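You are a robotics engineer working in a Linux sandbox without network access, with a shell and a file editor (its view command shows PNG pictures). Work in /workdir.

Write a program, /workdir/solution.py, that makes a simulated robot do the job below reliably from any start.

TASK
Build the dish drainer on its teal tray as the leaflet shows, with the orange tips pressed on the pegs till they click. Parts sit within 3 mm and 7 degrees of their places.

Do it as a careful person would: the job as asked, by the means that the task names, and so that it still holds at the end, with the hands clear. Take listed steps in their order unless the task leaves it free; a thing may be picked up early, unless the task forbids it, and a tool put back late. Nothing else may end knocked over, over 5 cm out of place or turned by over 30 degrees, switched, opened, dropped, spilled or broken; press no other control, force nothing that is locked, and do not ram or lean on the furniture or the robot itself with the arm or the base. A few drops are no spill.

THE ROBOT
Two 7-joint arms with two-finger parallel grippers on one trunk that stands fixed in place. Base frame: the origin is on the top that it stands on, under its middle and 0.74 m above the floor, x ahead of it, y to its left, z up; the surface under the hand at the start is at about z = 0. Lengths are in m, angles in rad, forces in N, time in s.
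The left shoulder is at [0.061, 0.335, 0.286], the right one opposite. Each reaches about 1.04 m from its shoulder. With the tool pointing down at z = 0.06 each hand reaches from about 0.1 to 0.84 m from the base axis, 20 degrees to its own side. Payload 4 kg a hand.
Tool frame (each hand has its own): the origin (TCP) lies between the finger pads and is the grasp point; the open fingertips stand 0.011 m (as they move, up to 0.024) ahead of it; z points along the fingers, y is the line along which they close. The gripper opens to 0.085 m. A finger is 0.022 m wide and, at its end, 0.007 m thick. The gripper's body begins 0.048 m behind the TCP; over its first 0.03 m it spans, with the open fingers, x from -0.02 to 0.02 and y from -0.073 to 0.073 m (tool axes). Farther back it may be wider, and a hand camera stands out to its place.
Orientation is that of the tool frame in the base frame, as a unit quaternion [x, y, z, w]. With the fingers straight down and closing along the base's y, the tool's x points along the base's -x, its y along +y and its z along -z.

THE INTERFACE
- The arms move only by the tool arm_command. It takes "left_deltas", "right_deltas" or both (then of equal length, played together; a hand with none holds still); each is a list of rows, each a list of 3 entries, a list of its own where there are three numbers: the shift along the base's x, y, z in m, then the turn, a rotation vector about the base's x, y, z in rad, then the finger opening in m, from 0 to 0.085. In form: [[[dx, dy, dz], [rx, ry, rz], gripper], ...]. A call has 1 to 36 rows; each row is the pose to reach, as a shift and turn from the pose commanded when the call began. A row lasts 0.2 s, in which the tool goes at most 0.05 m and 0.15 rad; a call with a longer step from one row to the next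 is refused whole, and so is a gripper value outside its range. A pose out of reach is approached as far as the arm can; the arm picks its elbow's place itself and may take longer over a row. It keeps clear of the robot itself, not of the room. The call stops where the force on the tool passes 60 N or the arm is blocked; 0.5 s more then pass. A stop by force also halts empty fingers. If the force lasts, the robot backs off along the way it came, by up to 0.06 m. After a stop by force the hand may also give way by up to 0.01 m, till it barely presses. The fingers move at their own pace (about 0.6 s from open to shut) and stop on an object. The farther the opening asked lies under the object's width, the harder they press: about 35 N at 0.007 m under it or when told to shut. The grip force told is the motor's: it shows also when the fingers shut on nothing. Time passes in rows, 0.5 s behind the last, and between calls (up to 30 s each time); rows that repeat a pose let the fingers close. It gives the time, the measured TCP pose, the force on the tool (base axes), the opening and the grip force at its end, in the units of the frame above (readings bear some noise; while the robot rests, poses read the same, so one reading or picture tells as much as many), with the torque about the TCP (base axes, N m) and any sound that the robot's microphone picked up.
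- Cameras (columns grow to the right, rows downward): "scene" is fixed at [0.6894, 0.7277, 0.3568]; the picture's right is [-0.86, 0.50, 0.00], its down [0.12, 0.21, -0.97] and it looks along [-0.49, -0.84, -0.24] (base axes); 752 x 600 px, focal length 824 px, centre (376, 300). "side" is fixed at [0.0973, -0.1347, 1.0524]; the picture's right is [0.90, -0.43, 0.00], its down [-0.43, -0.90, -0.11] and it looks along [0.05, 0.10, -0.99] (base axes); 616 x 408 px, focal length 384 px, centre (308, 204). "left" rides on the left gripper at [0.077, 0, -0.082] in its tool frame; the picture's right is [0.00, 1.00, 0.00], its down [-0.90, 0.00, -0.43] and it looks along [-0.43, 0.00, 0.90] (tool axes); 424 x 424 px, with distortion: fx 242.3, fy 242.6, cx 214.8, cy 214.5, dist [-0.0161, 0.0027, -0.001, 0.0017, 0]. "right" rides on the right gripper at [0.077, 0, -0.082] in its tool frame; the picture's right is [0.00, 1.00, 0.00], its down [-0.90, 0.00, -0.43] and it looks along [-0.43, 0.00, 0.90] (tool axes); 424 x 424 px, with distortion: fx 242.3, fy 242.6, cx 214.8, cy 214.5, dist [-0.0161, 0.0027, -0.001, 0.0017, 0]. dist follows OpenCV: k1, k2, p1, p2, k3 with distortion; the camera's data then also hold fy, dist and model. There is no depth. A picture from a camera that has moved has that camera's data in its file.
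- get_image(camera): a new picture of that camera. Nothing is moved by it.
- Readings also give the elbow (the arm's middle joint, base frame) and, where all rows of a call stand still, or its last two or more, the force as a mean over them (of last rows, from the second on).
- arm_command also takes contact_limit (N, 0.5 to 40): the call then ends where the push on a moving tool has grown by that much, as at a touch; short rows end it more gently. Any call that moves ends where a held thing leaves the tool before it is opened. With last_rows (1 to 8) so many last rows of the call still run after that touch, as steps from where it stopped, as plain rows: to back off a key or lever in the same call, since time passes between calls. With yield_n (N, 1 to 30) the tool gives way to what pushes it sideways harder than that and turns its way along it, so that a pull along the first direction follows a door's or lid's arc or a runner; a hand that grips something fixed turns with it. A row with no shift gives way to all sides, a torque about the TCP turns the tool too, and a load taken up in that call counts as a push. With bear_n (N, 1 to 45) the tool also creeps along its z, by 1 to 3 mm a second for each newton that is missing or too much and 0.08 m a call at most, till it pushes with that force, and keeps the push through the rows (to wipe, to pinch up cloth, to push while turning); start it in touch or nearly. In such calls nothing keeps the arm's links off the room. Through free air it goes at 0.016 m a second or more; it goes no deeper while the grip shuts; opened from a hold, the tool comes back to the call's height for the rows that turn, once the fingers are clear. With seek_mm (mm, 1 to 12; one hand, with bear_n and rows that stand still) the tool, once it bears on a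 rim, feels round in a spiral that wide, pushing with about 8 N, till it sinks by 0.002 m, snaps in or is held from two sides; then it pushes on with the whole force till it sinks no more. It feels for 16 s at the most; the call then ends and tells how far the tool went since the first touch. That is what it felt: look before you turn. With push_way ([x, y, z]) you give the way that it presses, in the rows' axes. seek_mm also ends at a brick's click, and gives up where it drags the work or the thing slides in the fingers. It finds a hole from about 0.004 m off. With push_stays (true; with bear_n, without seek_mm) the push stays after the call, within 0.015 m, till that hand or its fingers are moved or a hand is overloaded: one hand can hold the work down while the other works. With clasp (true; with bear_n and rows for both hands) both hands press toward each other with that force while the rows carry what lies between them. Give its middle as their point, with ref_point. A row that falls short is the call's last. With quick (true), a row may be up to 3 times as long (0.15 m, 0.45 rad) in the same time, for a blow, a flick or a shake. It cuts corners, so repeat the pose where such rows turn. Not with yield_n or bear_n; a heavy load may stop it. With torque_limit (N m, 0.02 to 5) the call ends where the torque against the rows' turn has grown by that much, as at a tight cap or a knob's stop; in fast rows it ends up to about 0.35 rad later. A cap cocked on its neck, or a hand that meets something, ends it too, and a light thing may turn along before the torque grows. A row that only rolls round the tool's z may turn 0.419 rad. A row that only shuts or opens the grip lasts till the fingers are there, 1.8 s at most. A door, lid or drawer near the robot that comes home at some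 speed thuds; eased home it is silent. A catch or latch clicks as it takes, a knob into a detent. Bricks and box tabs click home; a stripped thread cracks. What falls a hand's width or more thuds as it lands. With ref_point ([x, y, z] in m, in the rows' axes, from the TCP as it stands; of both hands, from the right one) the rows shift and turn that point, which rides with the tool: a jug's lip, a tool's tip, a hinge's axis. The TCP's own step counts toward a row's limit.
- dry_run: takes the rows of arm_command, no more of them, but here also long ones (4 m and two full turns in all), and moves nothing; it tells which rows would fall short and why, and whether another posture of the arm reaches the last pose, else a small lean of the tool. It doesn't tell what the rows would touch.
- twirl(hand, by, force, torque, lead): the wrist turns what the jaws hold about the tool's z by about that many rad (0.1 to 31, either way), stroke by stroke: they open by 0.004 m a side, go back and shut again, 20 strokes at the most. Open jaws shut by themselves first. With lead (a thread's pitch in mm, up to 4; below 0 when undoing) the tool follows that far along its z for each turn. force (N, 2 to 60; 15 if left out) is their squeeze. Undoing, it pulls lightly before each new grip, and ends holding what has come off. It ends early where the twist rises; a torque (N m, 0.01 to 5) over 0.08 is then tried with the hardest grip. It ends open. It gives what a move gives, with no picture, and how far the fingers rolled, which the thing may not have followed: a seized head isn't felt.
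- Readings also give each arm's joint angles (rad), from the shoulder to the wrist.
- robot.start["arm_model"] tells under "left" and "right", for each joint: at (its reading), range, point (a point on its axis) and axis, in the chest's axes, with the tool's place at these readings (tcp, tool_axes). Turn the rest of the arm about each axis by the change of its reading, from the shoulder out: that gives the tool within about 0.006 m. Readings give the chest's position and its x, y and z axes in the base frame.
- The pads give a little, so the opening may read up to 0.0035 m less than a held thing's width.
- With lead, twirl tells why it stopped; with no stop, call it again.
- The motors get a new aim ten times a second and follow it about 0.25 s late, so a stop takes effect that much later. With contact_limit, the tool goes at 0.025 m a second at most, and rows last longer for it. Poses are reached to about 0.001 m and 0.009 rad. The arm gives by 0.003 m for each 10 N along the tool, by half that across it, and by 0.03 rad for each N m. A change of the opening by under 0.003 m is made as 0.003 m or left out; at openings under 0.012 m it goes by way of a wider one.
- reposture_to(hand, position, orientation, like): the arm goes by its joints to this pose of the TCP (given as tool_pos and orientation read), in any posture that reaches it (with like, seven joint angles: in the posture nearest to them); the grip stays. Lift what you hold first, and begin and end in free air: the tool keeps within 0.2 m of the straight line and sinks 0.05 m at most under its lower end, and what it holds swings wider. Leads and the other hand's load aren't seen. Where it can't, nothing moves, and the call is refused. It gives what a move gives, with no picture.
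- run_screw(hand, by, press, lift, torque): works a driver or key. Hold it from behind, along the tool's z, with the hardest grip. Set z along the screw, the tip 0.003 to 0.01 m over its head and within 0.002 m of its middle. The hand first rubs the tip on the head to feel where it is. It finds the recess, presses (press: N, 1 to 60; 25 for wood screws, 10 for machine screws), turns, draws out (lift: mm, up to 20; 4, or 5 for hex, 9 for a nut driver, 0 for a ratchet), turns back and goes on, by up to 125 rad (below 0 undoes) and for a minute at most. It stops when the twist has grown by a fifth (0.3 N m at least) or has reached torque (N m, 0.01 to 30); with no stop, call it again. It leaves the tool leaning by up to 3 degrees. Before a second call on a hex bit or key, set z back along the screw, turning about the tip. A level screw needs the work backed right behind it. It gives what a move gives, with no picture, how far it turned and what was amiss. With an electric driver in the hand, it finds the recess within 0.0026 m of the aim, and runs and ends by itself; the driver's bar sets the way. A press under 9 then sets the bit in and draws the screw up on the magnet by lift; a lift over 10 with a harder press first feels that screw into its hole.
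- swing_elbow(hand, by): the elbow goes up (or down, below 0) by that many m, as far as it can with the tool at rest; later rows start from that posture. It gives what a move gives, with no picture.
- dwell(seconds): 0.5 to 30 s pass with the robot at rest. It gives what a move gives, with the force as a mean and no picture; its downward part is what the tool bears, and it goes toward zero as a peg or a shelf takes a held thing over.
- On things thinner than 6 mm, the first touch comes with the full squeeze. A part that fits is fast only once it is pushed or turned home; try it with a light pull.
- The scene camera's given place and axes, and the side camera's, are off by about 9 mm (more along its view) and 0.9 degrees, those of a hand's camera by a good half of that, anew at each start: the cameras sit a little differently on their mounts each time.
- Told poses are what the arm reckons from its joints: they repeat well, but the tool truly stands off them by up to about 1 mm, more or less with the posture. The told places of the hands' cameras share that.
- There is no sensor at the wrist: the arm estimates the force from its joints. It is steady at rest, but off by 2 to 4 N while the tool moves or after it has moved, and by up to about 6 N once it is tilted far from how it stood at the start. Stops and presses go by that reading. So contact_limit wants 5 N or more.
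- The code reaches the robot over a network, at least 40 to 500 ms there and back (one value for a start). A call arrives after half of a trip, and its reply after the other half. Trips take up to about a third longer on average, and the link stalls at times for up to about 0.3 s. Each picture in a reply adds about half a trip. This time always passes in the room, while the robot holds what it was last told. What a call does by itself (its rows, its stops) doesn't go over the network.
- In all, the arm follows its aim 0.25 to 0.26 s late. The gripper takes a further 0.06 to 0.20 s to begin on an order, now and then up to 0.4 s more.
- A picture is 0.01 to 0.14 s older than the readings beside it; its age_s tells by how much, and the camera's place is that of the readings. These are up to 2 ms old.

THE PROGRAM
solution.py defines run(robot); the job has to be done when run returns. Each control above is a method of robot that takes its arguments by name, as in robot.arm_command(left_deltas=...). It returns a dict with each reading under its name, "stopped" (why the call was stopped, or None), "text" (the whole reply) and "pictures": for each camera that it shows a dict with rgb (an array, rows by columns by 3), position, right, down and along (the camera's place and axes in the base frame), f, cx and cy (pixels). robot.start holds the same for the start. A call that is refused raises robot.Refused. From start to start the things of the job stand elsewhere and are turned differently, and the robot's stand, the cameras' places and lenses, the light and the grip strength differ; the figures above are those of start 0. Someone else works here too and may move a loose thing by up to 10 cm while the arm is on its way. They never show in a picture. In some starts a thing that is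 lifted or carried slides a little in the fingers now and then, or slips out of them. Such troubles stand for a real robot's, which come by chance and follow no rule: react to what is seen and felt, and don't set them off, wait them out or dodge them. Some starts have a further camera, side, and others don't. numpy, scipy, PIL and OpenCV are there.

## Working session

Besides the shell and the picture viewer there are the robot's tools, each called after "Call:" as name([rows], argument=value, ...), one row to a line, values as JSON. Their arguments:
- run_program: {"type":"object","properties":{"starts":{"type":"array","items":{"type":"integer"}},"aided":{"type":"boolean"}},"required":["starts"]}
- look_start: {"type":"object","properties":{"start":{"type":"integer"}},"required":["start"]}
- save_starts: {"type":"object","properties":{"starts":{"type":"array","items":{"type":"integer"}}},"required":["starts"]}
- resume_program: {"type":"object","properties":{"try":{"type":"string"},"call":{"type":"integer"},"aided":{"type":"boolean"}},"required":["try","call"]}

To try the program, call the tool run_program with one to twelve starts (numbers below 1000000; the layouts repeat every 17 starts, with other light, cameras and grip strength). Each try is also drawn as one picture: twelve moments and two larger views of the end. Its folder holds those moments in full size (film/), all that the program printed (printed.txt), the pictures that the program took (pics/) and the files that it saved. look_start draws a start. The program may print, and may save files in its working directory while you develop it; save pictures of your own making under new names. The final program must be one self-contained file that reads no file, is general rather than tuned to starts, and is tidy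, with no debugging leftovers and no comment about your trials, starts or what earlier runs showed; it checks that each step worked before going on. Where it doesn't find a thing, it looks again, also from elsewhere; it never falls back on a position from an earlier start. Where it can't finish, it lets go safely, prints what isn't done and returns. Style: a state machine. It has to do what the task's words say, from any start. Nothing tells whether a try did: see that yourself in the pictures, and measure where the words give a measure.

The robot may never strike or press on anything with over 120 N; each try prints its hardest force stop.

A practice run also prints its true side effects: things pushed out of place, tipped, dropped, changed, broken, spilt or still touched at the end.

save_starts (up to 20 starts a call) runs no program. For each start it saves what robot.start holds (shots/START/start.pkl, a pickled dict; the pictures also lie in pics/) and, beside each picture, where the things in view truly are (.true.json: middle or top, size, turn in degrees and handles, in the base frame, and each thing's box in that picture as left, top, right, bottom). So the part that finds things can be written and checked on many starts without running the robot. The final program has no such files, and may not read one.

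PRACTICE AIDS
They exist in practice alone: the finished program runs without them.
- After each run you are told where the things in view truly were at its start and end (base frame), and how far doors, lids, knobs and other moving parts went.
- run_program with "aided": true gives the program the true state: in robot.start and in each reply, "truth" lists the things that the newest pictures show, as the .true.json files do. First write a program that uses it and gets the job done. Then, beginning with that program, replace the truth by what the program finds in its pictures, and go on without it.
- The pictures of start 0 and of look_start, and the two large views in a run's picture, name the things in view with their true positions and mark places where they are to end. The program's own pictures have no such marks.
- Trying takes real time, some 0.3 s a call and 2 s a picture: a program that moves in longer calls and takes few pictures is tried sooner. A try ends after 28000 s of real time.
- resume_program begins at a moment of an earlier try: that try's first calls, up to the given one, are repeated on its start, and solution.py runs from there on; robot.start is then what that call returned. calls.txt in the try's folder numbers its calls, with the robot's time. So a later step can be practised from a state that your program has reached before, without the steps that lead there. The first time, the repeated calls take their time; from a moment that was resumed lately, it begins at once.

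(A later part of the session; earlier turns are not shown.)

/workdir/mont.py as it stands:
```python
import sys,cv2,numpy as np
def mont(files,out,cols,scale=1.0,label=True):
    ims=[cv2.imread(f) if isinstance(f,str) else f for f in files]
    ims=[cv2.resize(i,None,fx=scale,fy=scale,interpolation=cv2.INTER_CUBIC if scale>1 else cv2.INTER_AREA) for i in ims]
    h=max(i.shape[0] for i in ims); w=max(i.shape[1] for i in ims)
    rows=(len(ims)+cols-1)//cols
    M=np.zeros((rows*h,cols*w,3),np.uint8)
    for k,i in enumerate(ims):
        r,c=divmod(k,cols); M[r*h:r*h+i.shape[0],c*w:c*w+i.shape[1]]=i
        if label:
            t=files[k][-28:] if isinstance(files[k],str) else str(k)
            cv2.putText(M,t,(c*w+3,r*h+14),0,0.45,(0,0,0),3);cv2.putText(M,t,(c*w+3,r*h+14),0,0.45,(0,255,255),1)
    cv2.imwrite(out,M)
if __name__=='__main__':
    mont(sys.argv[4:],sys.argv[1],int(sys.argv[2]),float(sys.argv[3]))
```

View /workdir/v/a.png

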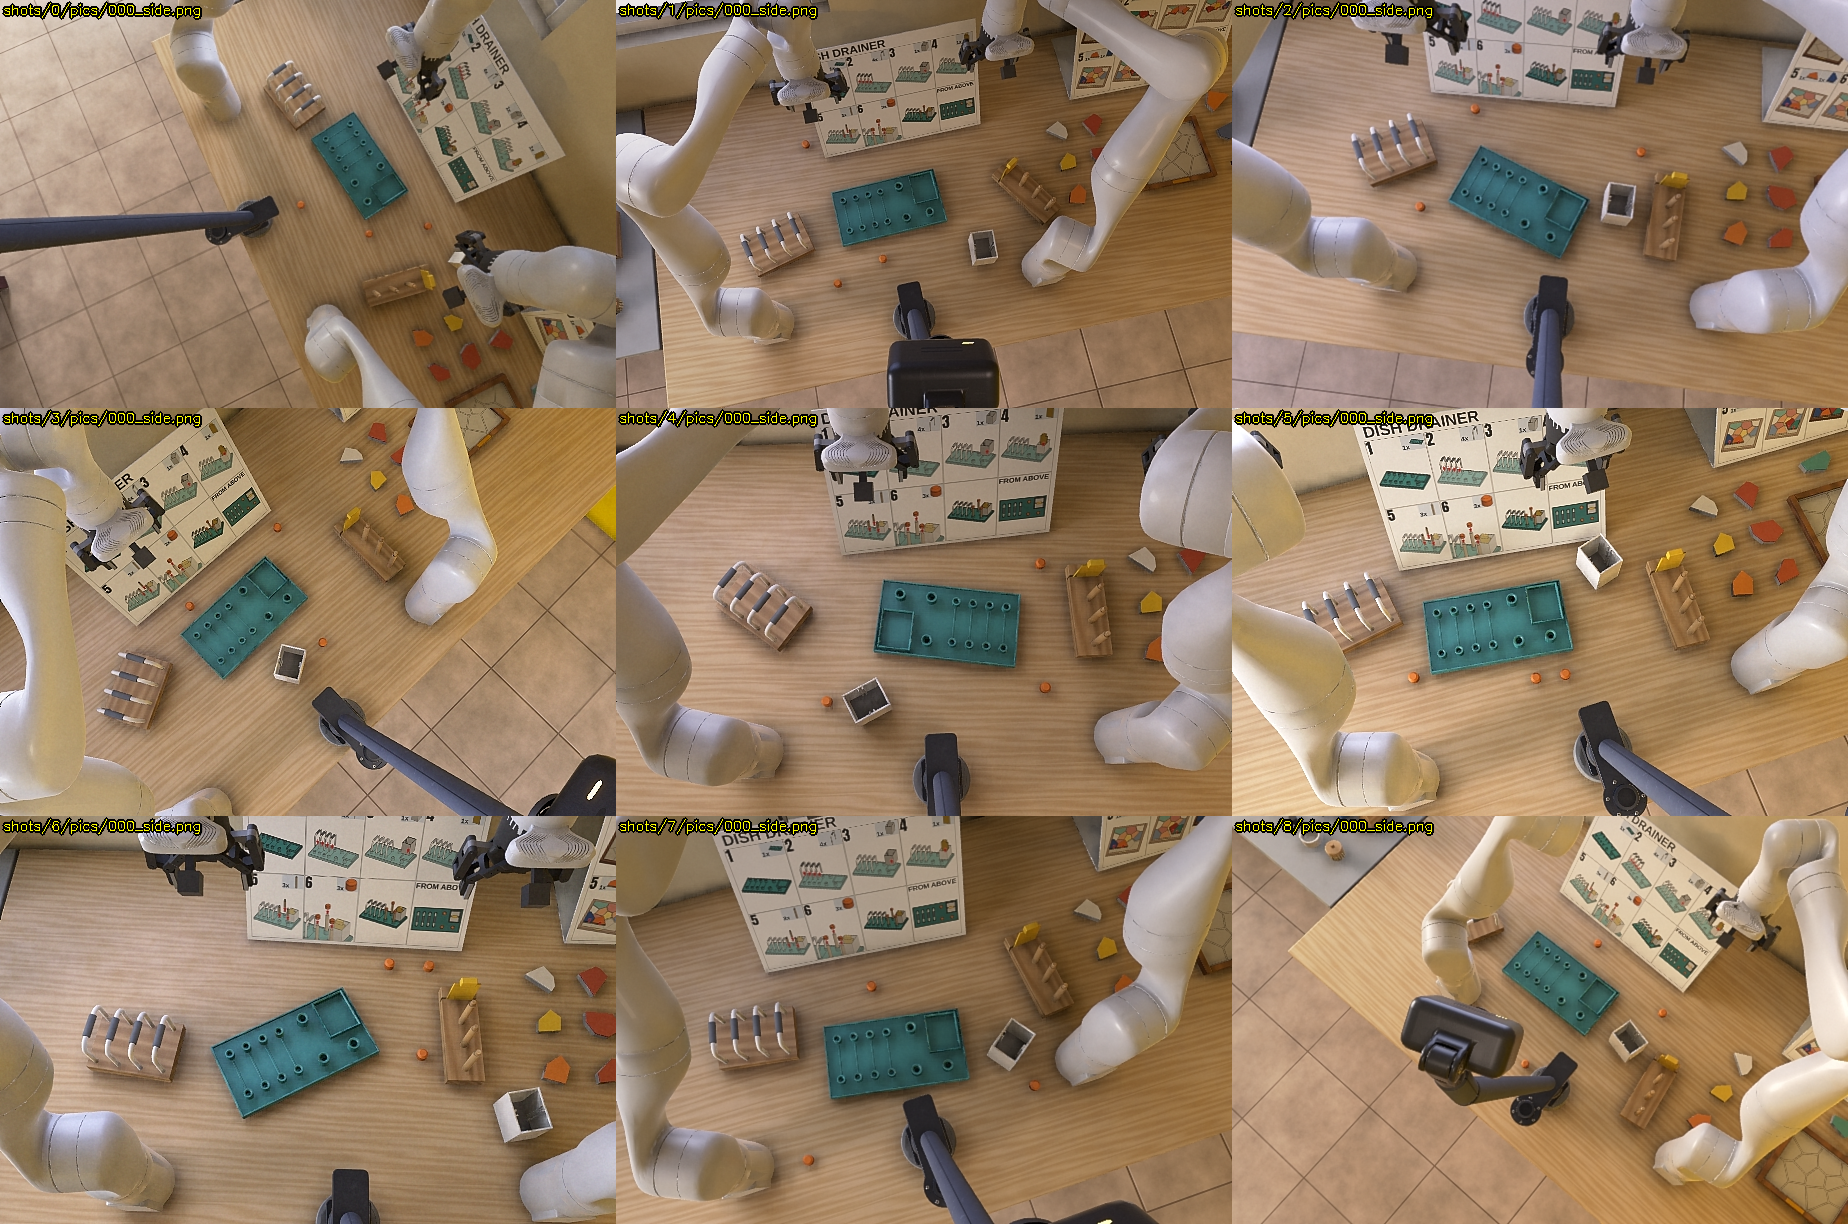

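View /workdir/v/b.png

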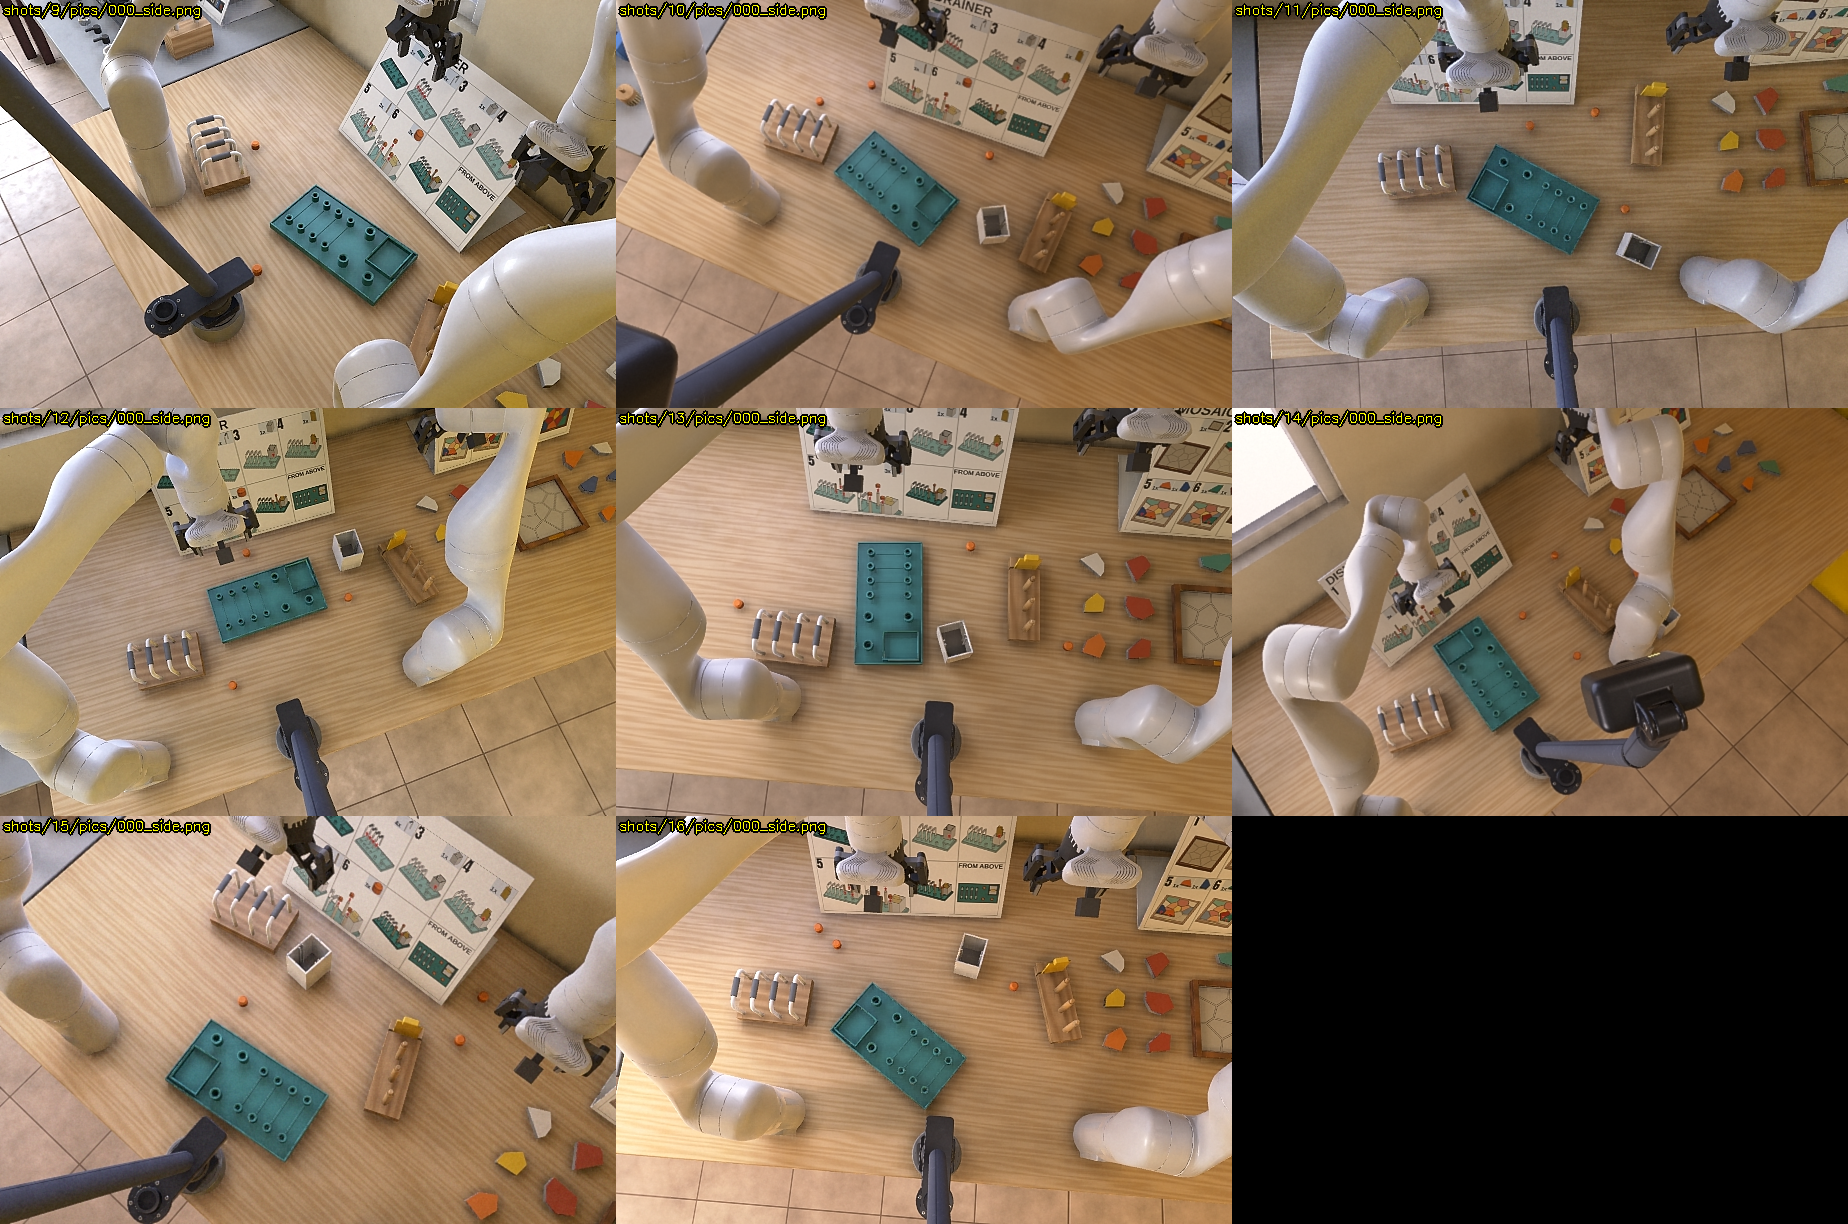

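```bash
cd /workdir; cat > lib.py <<'E'
import math, numpy as np, cv2, pickle
from scipy.spatial.transform import Rotation as Rot
def down(yaw=0.0,tilt=0.0):
    """tool down, camera looking toward yaw; tilt>0 leans the fingers forward"""
    return (Rot.from_euler('z',yaw)*Rot.from_euler('y',-tilt)*Rot.from_quat([0,1,0,0])).as_matrix()
class Dev:
    def __init__(s,robot):
        s.r=robot; s.last=robot.start; s.n=0
        s.p={h:np.array(robot.start[h+'_tool_pos']) for h in('left','right')}
        s.R={h:Rot.from_quat(robot.start[h+'_orientation']).as_matrix() for h in('left','right')}
        s.g={h:min(0.085,robot.start[h+'_width']) for h in('left','right')}
    def move(s,h,p=None,R=None,g=None,step=0.04,hold=0,**kw):
        p=s.p[h] if p is None else np.array(p,float); R=s.R[h] if R is None else R; g=s.g[h] if g is None else g
        d=p-s.p[h]; rv=Rot.from_matrix(R@s.R[h].T).as_rotvec()
        n=max(1,math.ceil(max(np.linalg.norm(d)/step,np.linalg.norm(rv)/0.14)))
        rows=[[(d*k/n).tolist(),(rv*k/n).tolist(),g] for k in range(1,n+1)]
        rows+= [rows[-1]]*hold
        o=s.r.arm_command(**{h+'_deltas':rows},**kw)
        s.p[h]=p; s.R[h]=R; s.g[h]=g; s.last=o
        if o['stopped']:
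            s.p[h]=np.array(o[h+'_tool_pos']); s.R[h]=Rot.from_quat(o[h+'_orientation']).as_matrix()
        print(h,'to',np.round(p,4),'got',o[h+'_tool_pos'],'F',o[h+'_force'],'w',o[h+'_width'],'stop',o['stopped'],'pics',list(o.get('pictures',{})))
        return o
    def snap(s,h,name):
        o=s.r.get_image(camera=h); pic=o['pictures'][h]
        pickle.dump({'pic':pic,'truth':o.get('truth'),'pos':s.last.get(h+'_tool_pos'),'q':s.last.get(h+'_orientation')},open(name+'.pkl','wb'))
        cv2.imwrite(name+'.png',pic['rgb'][...,::-1]); return o
E
cat lib.py > solution.py; cat >> solution.py <<'E'
def run(robot):
    import os; print(os.getcwd(), os.listdir('.'))
    D=Dev(robot)
    o=D.move('left',[0.40,0.016,0.28],down(0,0.7)); print(o['text']); print(o.keys())
    o=D.snap('left','leaf0'); print(o['text']); print(o.keys())
    for j,(x,z) in enumerate([(0.54,0.26),(0.48,0.17)]):
        ys=[0.16,0.06,-0.04,-0.14]
        for i,y in enumerate(ys if j==0 else ys[::-1]):
            D.move('left',[x,y,z],down(0,0.75)); D.snap('left',f'leaf_{j}_{i}')
    D.move('left',[0.40,0.05,0.25],down(0,0))
    D.move('left',[0.35,0.011,0.15],down(0,0)); D.snap('left','tray0')
    D.move('left',[0.35,-0.06,0.07],down(0,0)); D.snap('left','tray1')
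    D.move('left',[0.35,0.07,0.07],down(0,0)); D.snap('left','tray2')
    D.move('left',[0.35,0.07,0.16],down(0,0))
    D.move('left',[0.28,0.26,0.16],down(0,0)); D.snap('left','hoop0')
    D.move('left',[0.25,0.26,0.14],down(math.radians(-78),0)); D.snap('left','hoop1')
    D.move('right',[0.47,-0.346,0.12],down(0,0)); D.snap('right','cup0')
    D.move('right',[0.53,-0.346,0.12],down(0,0)); D.snap('right','cup1')
    D.move('right',[0.35,-0.33,0.16],down(0,0)); D.snap('right','peg0')
    D.move('right',[0.30,-0.29,0.14],down(math.radians(80),0)); D.snap('right','peg1')
    D.move('right',[0.417,-0.22,0.14],down(0,0))
    D.move('right',[0.417,-0.22,0.04],down(0,0)); D.snap('right','tip0')
    D.move('right',[0.417,-0.22,0.14],down(0,0))
E
```

```text
(no output)
```

Call:
run_program(starts=[0], aided=true)

```text
start 0: the program ran to its end; ended at 43 s after 42 calls; force stops 0; side effects: none; picture: runs/002_start0/film.png
truly, at the start (base frame, m): drainer tray middle [0.325, 0.011, 0.017], turned -82.0 degrees; plate hoop middle [0.233, 0.318, 0.053], turned -78.0 degrees; plate hoop middle [0.241, 0.279, 0.053], turned -78.0 degrees; plate hoop middle [0.249, 0.24, 0.053], turned -78.0 degrees; plate hoop middle [0.258, 0.201, 0.053], turned -78.0 degrees; cup peg middle [0.205, -0.311, 0.061], turned -100.0 degrees; cup peg middle [0.248, -0.319, 0.061], turned -100.0 degrees; cup peg middle [0.291, -0.327, 0.061], turned -100.0 degrees; cutlery cup middle [0.463, -0.346, 0.039], turned -152.0 degrees; cup divider middle [0.337, -0.335, 0.055], turned -100.0 degrees; peg tip middle [0.417, -0.22, 0.009], turned -153.0 degrees; peg tip middle [0.264, -0.17, 0.009], turned 68.0 degrees; peg tip middle [0.132, -0.019, 0.009], turned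 -49.0 degrees; dish drainer leaflet middle [0.606, 0.016, 0.133], turned -89.0 degrees; peg block middle [0.272, -0.323, 0.014], turned -100.0 degrees; hoop block middle [0.245, 0.26, 0.013], turned -78.0 degrees
truly, at the end (base frame, m): drainer tray middle [0.325, 0.011, 0.017], turned -82.0 degrees; plate hoop middle [0.233, 0.318, 0.053], turned -78.0 degrees; plate hoop middle [0.241, 0.279, 0.053], turned -78.0 degrees; plate hoop middle [0.249, 0.24, 0.053], turned -78.0 degrees; plate hoop middle [0.258, 0.201, 0.053], turned -78.0 degrees; cup peg middle [0.205, -0.311, 0.061], turned -100.0 degrees; cup peg middle [0.248, -0.319, 0.061], turned -100.0 degrees; cup peg middle [0.291, -0.327, 0.061], turned -100.0 degrees; cutlery cup middle [0.463, -0.346, 0.039], turned -152.0 degrees; cup divider middle [0.337, -0.335, 0.055], turned -100.0 degrees; peg tip middle [0.417, -0.22, 0.009], turned -153.0 degrees; peg tip middle [0.264, -0.17, 0.009], turned 68.0 degrees; peg tip middle [0.132, -0.019, 0.009], turned -49.0 degrees; hoop block middle [0.245, 0.26, 0.013], turned -78.0 degrees; peg block middle [0.272, -0.323, 0.014], turned -100.0 degrees; tile shard middle [0.357, -0.473, 0.007], turned -120.0 degrees
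 'right_finger_force', 'right_joint angles', 'right_elbow', "left joints allow a turn about the tool's z of", 'chest position', 'chest axes', 'truth', 'pictures'])
taken
dict_keys(['stopped', 'text', 'taken', 'truth', 'pictures'])
left to [0.54 0.16 0.26] got [0.5403, 0.1607, 0.2599] F [0.7, 0.5, 0.1] w 0.0852 stop None pics []
left to [0.54 0.06 0.26] got [0.5398, 0.0602, 0.2595] F [1.3, -0.2, 0.3] w 0.0852 stop None pics []
left to [ 0.54 -0.04  0.26] got [0.5397, -0.0404, 0.2598] F [2.0, 0.8, 0.6] w 0.0852 stop None pics []
left to [ 0.54 -0.14  0.26] got [0.5401, -0.1393, 0.2611] F [1.1, 0.1, -0.3] w 0.0852 stop None pics []
left to [ 0.48 -0.14  0.17] got [0.4803, -0.1399, 0.1712] F [2.1, -1.1, 0.3] w 0.0852 stop None pics []
left to [ 0.48 -0.04  0.17] got [0.4796, -0.0404, 0.1705] F [1.5, 0.3, -0.3] w 0.0852 stop None pics []
left to [0.48 0.06 0.17] got [0.4793, 0.0597, 0.1701] F [1.0, -0.7, -0.5] w 0.0852 stop None pics []
left to [0.48 0.16 0.17] got [0.4812, 0.1595, 0.1703] F [1.3, -0.8, -0.9] w 0.0852 stop None pics []
left to [0.4  0.05 0.25] got [0.4008, 0.0505, 0.2492] F [0.4, 0.8, -0.9] w 0.0852 stop None pics []
left to [0.35  0.011 0.15 ] got [0.3506, 0.0106, 0.1505] F [1.1, 0.1, -0.6] w 0.0852 stop None pics []
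left to [ 0.35 -0.06  0.07] got [0.3501, -0.0597, 0.0695] F [0.3, 1.1, -1.6] w 0.0852 stop None pics []
left to [0.35 0.07 0.07] got [0.3497, 0.0705, 0.0704] F [0.1, 1.2, -2.1] w 0.0852 stop None pics []
left to [0.35 0.07 0.16] got [0.3502, 0.0707, 0.1606] F [1.4, 1.0, -1.6] w 0.0852 stop None pics []
left to [0.28 0.26 0.16] got [0.2802, 0.2607, 0.1601] F [0.9, 0.6, -1.4] w 0.0852 stop None pics []
left to [0.25 0.26 0.14] got [0.2508, 0.2605, 0.1401] F [0.5, 0.0, -2.1] w 0.0852 stop None pics []
right to [ 0.47  -0.346  0.12 ] got [0.47, -0.3457, 0.1197] F [0.1, 0.9, -0.3] w 0.0852 stop None pics []
right to [ 0.53  -0.346  0.12 ] got [0.5304, -0.3461, 0.1197] F [-1.1, 0.7, -0.1] w 0.0852 stop None pics []
right to [ 0.35 -0.33  0.16] got [0.3499, -0.3303, 0.1597] F [1.2, 0.0, -0.1] w 0.0852 stop None pics []
right to [ 0.3  -0.29  0.14] got [0.3003, -0.29, 0.1399] F [0.3, -0.5, 0.8] w 0.0852 stop None pics []
right to [ 0.417 -0.22   0.14 ] got [0.4177, -0.2194, 0.14] F [0.6, -0.7, -0.2] w 0.0852 stop None pics []
right to [ 0.417 -0.22   0.04 ] got [0.4168, -0.2198, 0.0397] F [0.9, -0.3, 0.5] w 0.0852 stop None pics []
right to [ 0.417 -0.22   0.14 ] got [0.4168, -0.2199, 0.1403] F [1.1, 1.4, -1.6] w 0.0852 stop None pics []
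```

```bash
cd /workdir; ls runs/002_start0 runs/002_start0/*/; head -40 runs/002_start0/printed.txt; head runs/002_start0/calls.txt; R=runs/002_start0; python3 - <<'E'
import cv2,glob
from mont import mont
R='runs/002_start0/'
fs=[f'leaf_0_{i}.png' for i in range(4)]+[f'leaf_1_{i}.png' for i in (3,2,1,0)]
import os
base=R if os.path.exists(R+fs[0]) else R+'files/'
mont([cv2.rotate(cv2.imread(base+f),cv2.ROTATE_180) for f in fs],'v/a.png',4,1.15)
E
```

```text
runs/002_start0:
calls.txt
cup0.pkl
cup0.png
cup1.pkl
cup1.png
film
film.png
hoop0.pkl
hoop0.png
hoop1.pkl
hoop1.png
leaf0.pkl
leaf0.png
leaf_0_0.pkl
leaf_0_0.png
leaf_0_1.pkl
leaf_0_1.png
leaf_0_2.pkl
leaf_0_2.png
leaf_0_3.pkl
leaf_0_3.png
leaf_1_0.pkl
leaf_1_0.png
leaf_1_1.pkl
leaf_1_1.png
leaf_1_2.pkl
leaf_1_2.png
leaf_1_3.pkl
leaf_1_3.png
peg0.pkl
peg0.png
peg1.pkl
peg1.png
pics
printed.txt
solution.py
tip0.pkl
tip0.png
tray0.pkl
tray0.png
tray1.pkl
tray1.png
tray2.pkl
tray2.png

runs/002_start0/film/:
00_0s.png
01_5s.png
02_5s.png
03_12s.png
04_19s.png
05_25s.png
06_25s.png
07_32s.png
08_38s.png
09_43s.png
10_43s.png
11_43s.png

runs/002_start0/pics/:
000_left.json
000_left.png
000_right.json
000_right.png
000_scene.json
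000_scene.png
000_side.json
000_side.png
002_left.json
002_left.png
004_left.json
004_left.png
007_left.json
007_left.png
009_left.json
009_left.png
011_left.json
011_left.png
013_left.json
013_left.png
016_left.json
016_left.png
018_left.json
018_left.png
020_left.json
020_left.png
024_left.json
024_left.png
026_left.json
026_left.png
028_left.json
028_left.png
032_left.json
032_left.png
034_left.json
034_left.png
037_right.json
037_right.png
039_right.json
039_right.png
041_right.json
041_right.png
044_right.json
044_right.png
047_right.json
047_right.png
/workdir/runs/002_start0 ['.link', 'solution.py', 'printed.txt', 'pics']
left to [0.4   0.016 0.28 ] got [0.3998, 0.0162, 0.2802] F [1.9, 0.0, -1.7] w 0.0852 stop None pics []
clock: 1.9
left_tool_pos: [0.3998, 0.0162, 0.2802]
left_orientation: [-0.003, 0.94, -0.001, 0.34]
left_force: [1.9, 0.0, -1.7]
left_wrist_torque: [0.13, 0.08, 0.24]
left_width: 0.0852
left_finger_force: 0.1
left_joint angles: [0.911, 0.223, -0.278, 1.963, 0.942, 0.908, 1.375]
left_elbow: [0.12, 0.261, 0.6969]
right_tool_pos: [0.3496, -0.2984, 0.3432]
right_orientation: [0.002, 1.0, 0.0, 0.0]
right_force: [-0.1, 0.1, 0.1]
right_wrist_torque: [-0.02, -0.02, 0.0]
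right_width: 0.0852
right_finger_force: 0.1
right_joint angles: [1.918, -0.571, 1.138, 1.81, 0.513, 1.592, 2.299]
right_elbow: [0.1441, -0.536, 0.6431]
left joints allow a turn about the tool's z of: [1.745, -4.538]
chest position: [-0.0001, 0.0002, 0.2859]
chest axes: [[1.0, 0.0, 0.0], [0.0, 1.0, 0.0], [0.0, 0.0, 1.0]]
dict_keys(['stopped', 'text', 'clock', 'left_tool_pos', 'left_orientation', 'left_force', 'left_wrist_torque', 'left_width', 'left_finger_force', 'left_joint angles', 'left_elbow', 'right_tool_pos', 'right_orientation', 'right_force', 'right_wrist_torque', 'right_width', 'right_finger_force', 'right_joint angles', 'right_elbow', "left joints allow a turn about the tool's z of", 'chest position', 'chest axes', 'truth', 'pictures'])
taken
dict_keys(['stopped', 'text', 'taken', 'truth', 'pictures'])
left to [0.54 0.16 0.26] got [0.5403, 0.1607, 0.2599] F [0.7, 0.5, 0.1] w 0.0852 stop None pics []
left to [0.54 0.06 0.26] got [0.5398, 0.0602, 0.2595] F [1.3, -0.2, 0.3] w 0.0852 stop None pics []
left to [ 0.54 -0.04  0.26] got [0.5397, -0.0404, 0.2598] F [2.0, 0.8, 0.6] w 0.0852 stop None pics []
left to [ 0.54 -0.14  0.26] got [0.5401, -0.1393, 0.2611] F [1.1, 0.1, -0.3] w 0.0852 stop None pics []
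left to [ 0.48 -0.14  0.17] got [0.4803, -0.1399, 0.1712] F [2.1, -1.1, 0.3] w 0.0852 stop None pics []
left to [ 0.48 -0.04  0.17] got [0.4796, -0.0404, 0.1705] F [1.5, 0.3, -0.3] w 0.0852 stop None pics []
left to [0.48 0.06 0.17] got [0.4793, 0.0597, 0.1701] F [1.0, -0.7, -0.5] w 0.0852 stop None pics []
left to [0.48 0.16 0.17] got [0.4812, 0.1595, 0.1703] F [1.3, -0.8, -0.9] w 0.0852 stop None pics []
left to [0.4  0.05 0.25] got [0.4008, 0.0505, 0.2492] F [0.4, 0.8, -0.9] w 0.0852 stop None pics []
left to [0.35  0.011 0.15 ] got [0.3506, 0.0106, 0.1505] F [1.1, 0.1, -0.6] w 0.0852 stop None pics []
left to [ 0.35 -0.06  0.07] got [0.3501, -0.0597, 0.0695] F [0.3, 1.1, -1.6] w 0.0852 stop None pics []
left to [0.35 0.07 0.07] got [0.3497, 0.0705, 0.0704] F [0.1, 1.2, -2.1] w 0.0852 stop None pics []
left to [0.35 0.07 0.16] got [0.3502, 0.0707, 0.1606] F [1.4, 1.0, -1.6] w 0.0852 stop None pics []
left to [0.28 0.26 0.16] got [0.2802, 0.2607, 0.1601] F [0.9, 0.6, -1.4] w 0.0852 stop None pics []
left to [0.25 0.26 0.14] got [0.2508, 0.2605, 0.1401] F [0.5, 0.0, -2.1] w 0.0852 stop None pics []
1 1.9 s arm_command
2 1.9 s get_image
3 3.7 s arm_command
4 3.8 s get_image
5 5.1 s arm_command
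6 5.2 s get_image
7 6.4 s arm_command
8 6.5 s get_image
9 8.5 s arm_command
10 8.5 s get_image
```

View /workdir/v/a.png

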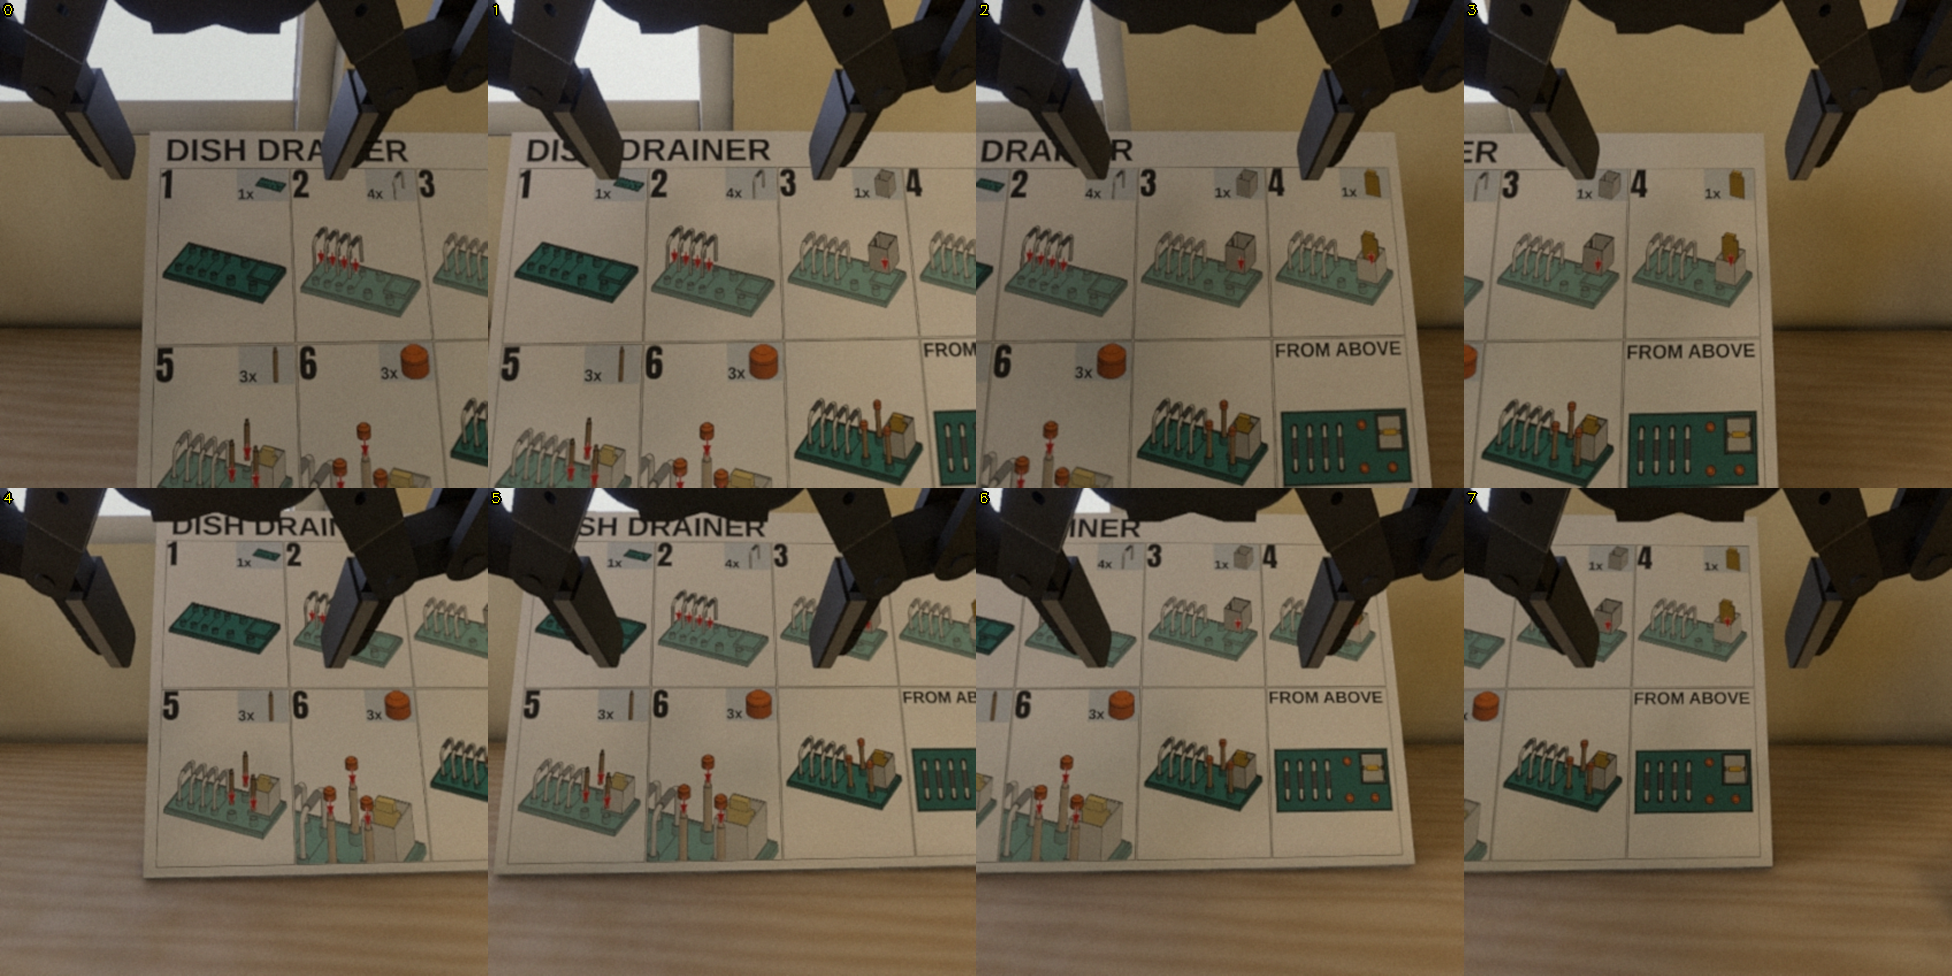

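```bash
cd /workdir; R=runs/002_start0; python3 mont.py v/a.png 3 1.5 $R/{tray0,tray1,tray2,hoop0,hoop1,tip0}.png;  python3 mont.py v/b.png 2 2 $R/{cup0,cup1,peg0,peg1}.png
```

```text
(no output)
```

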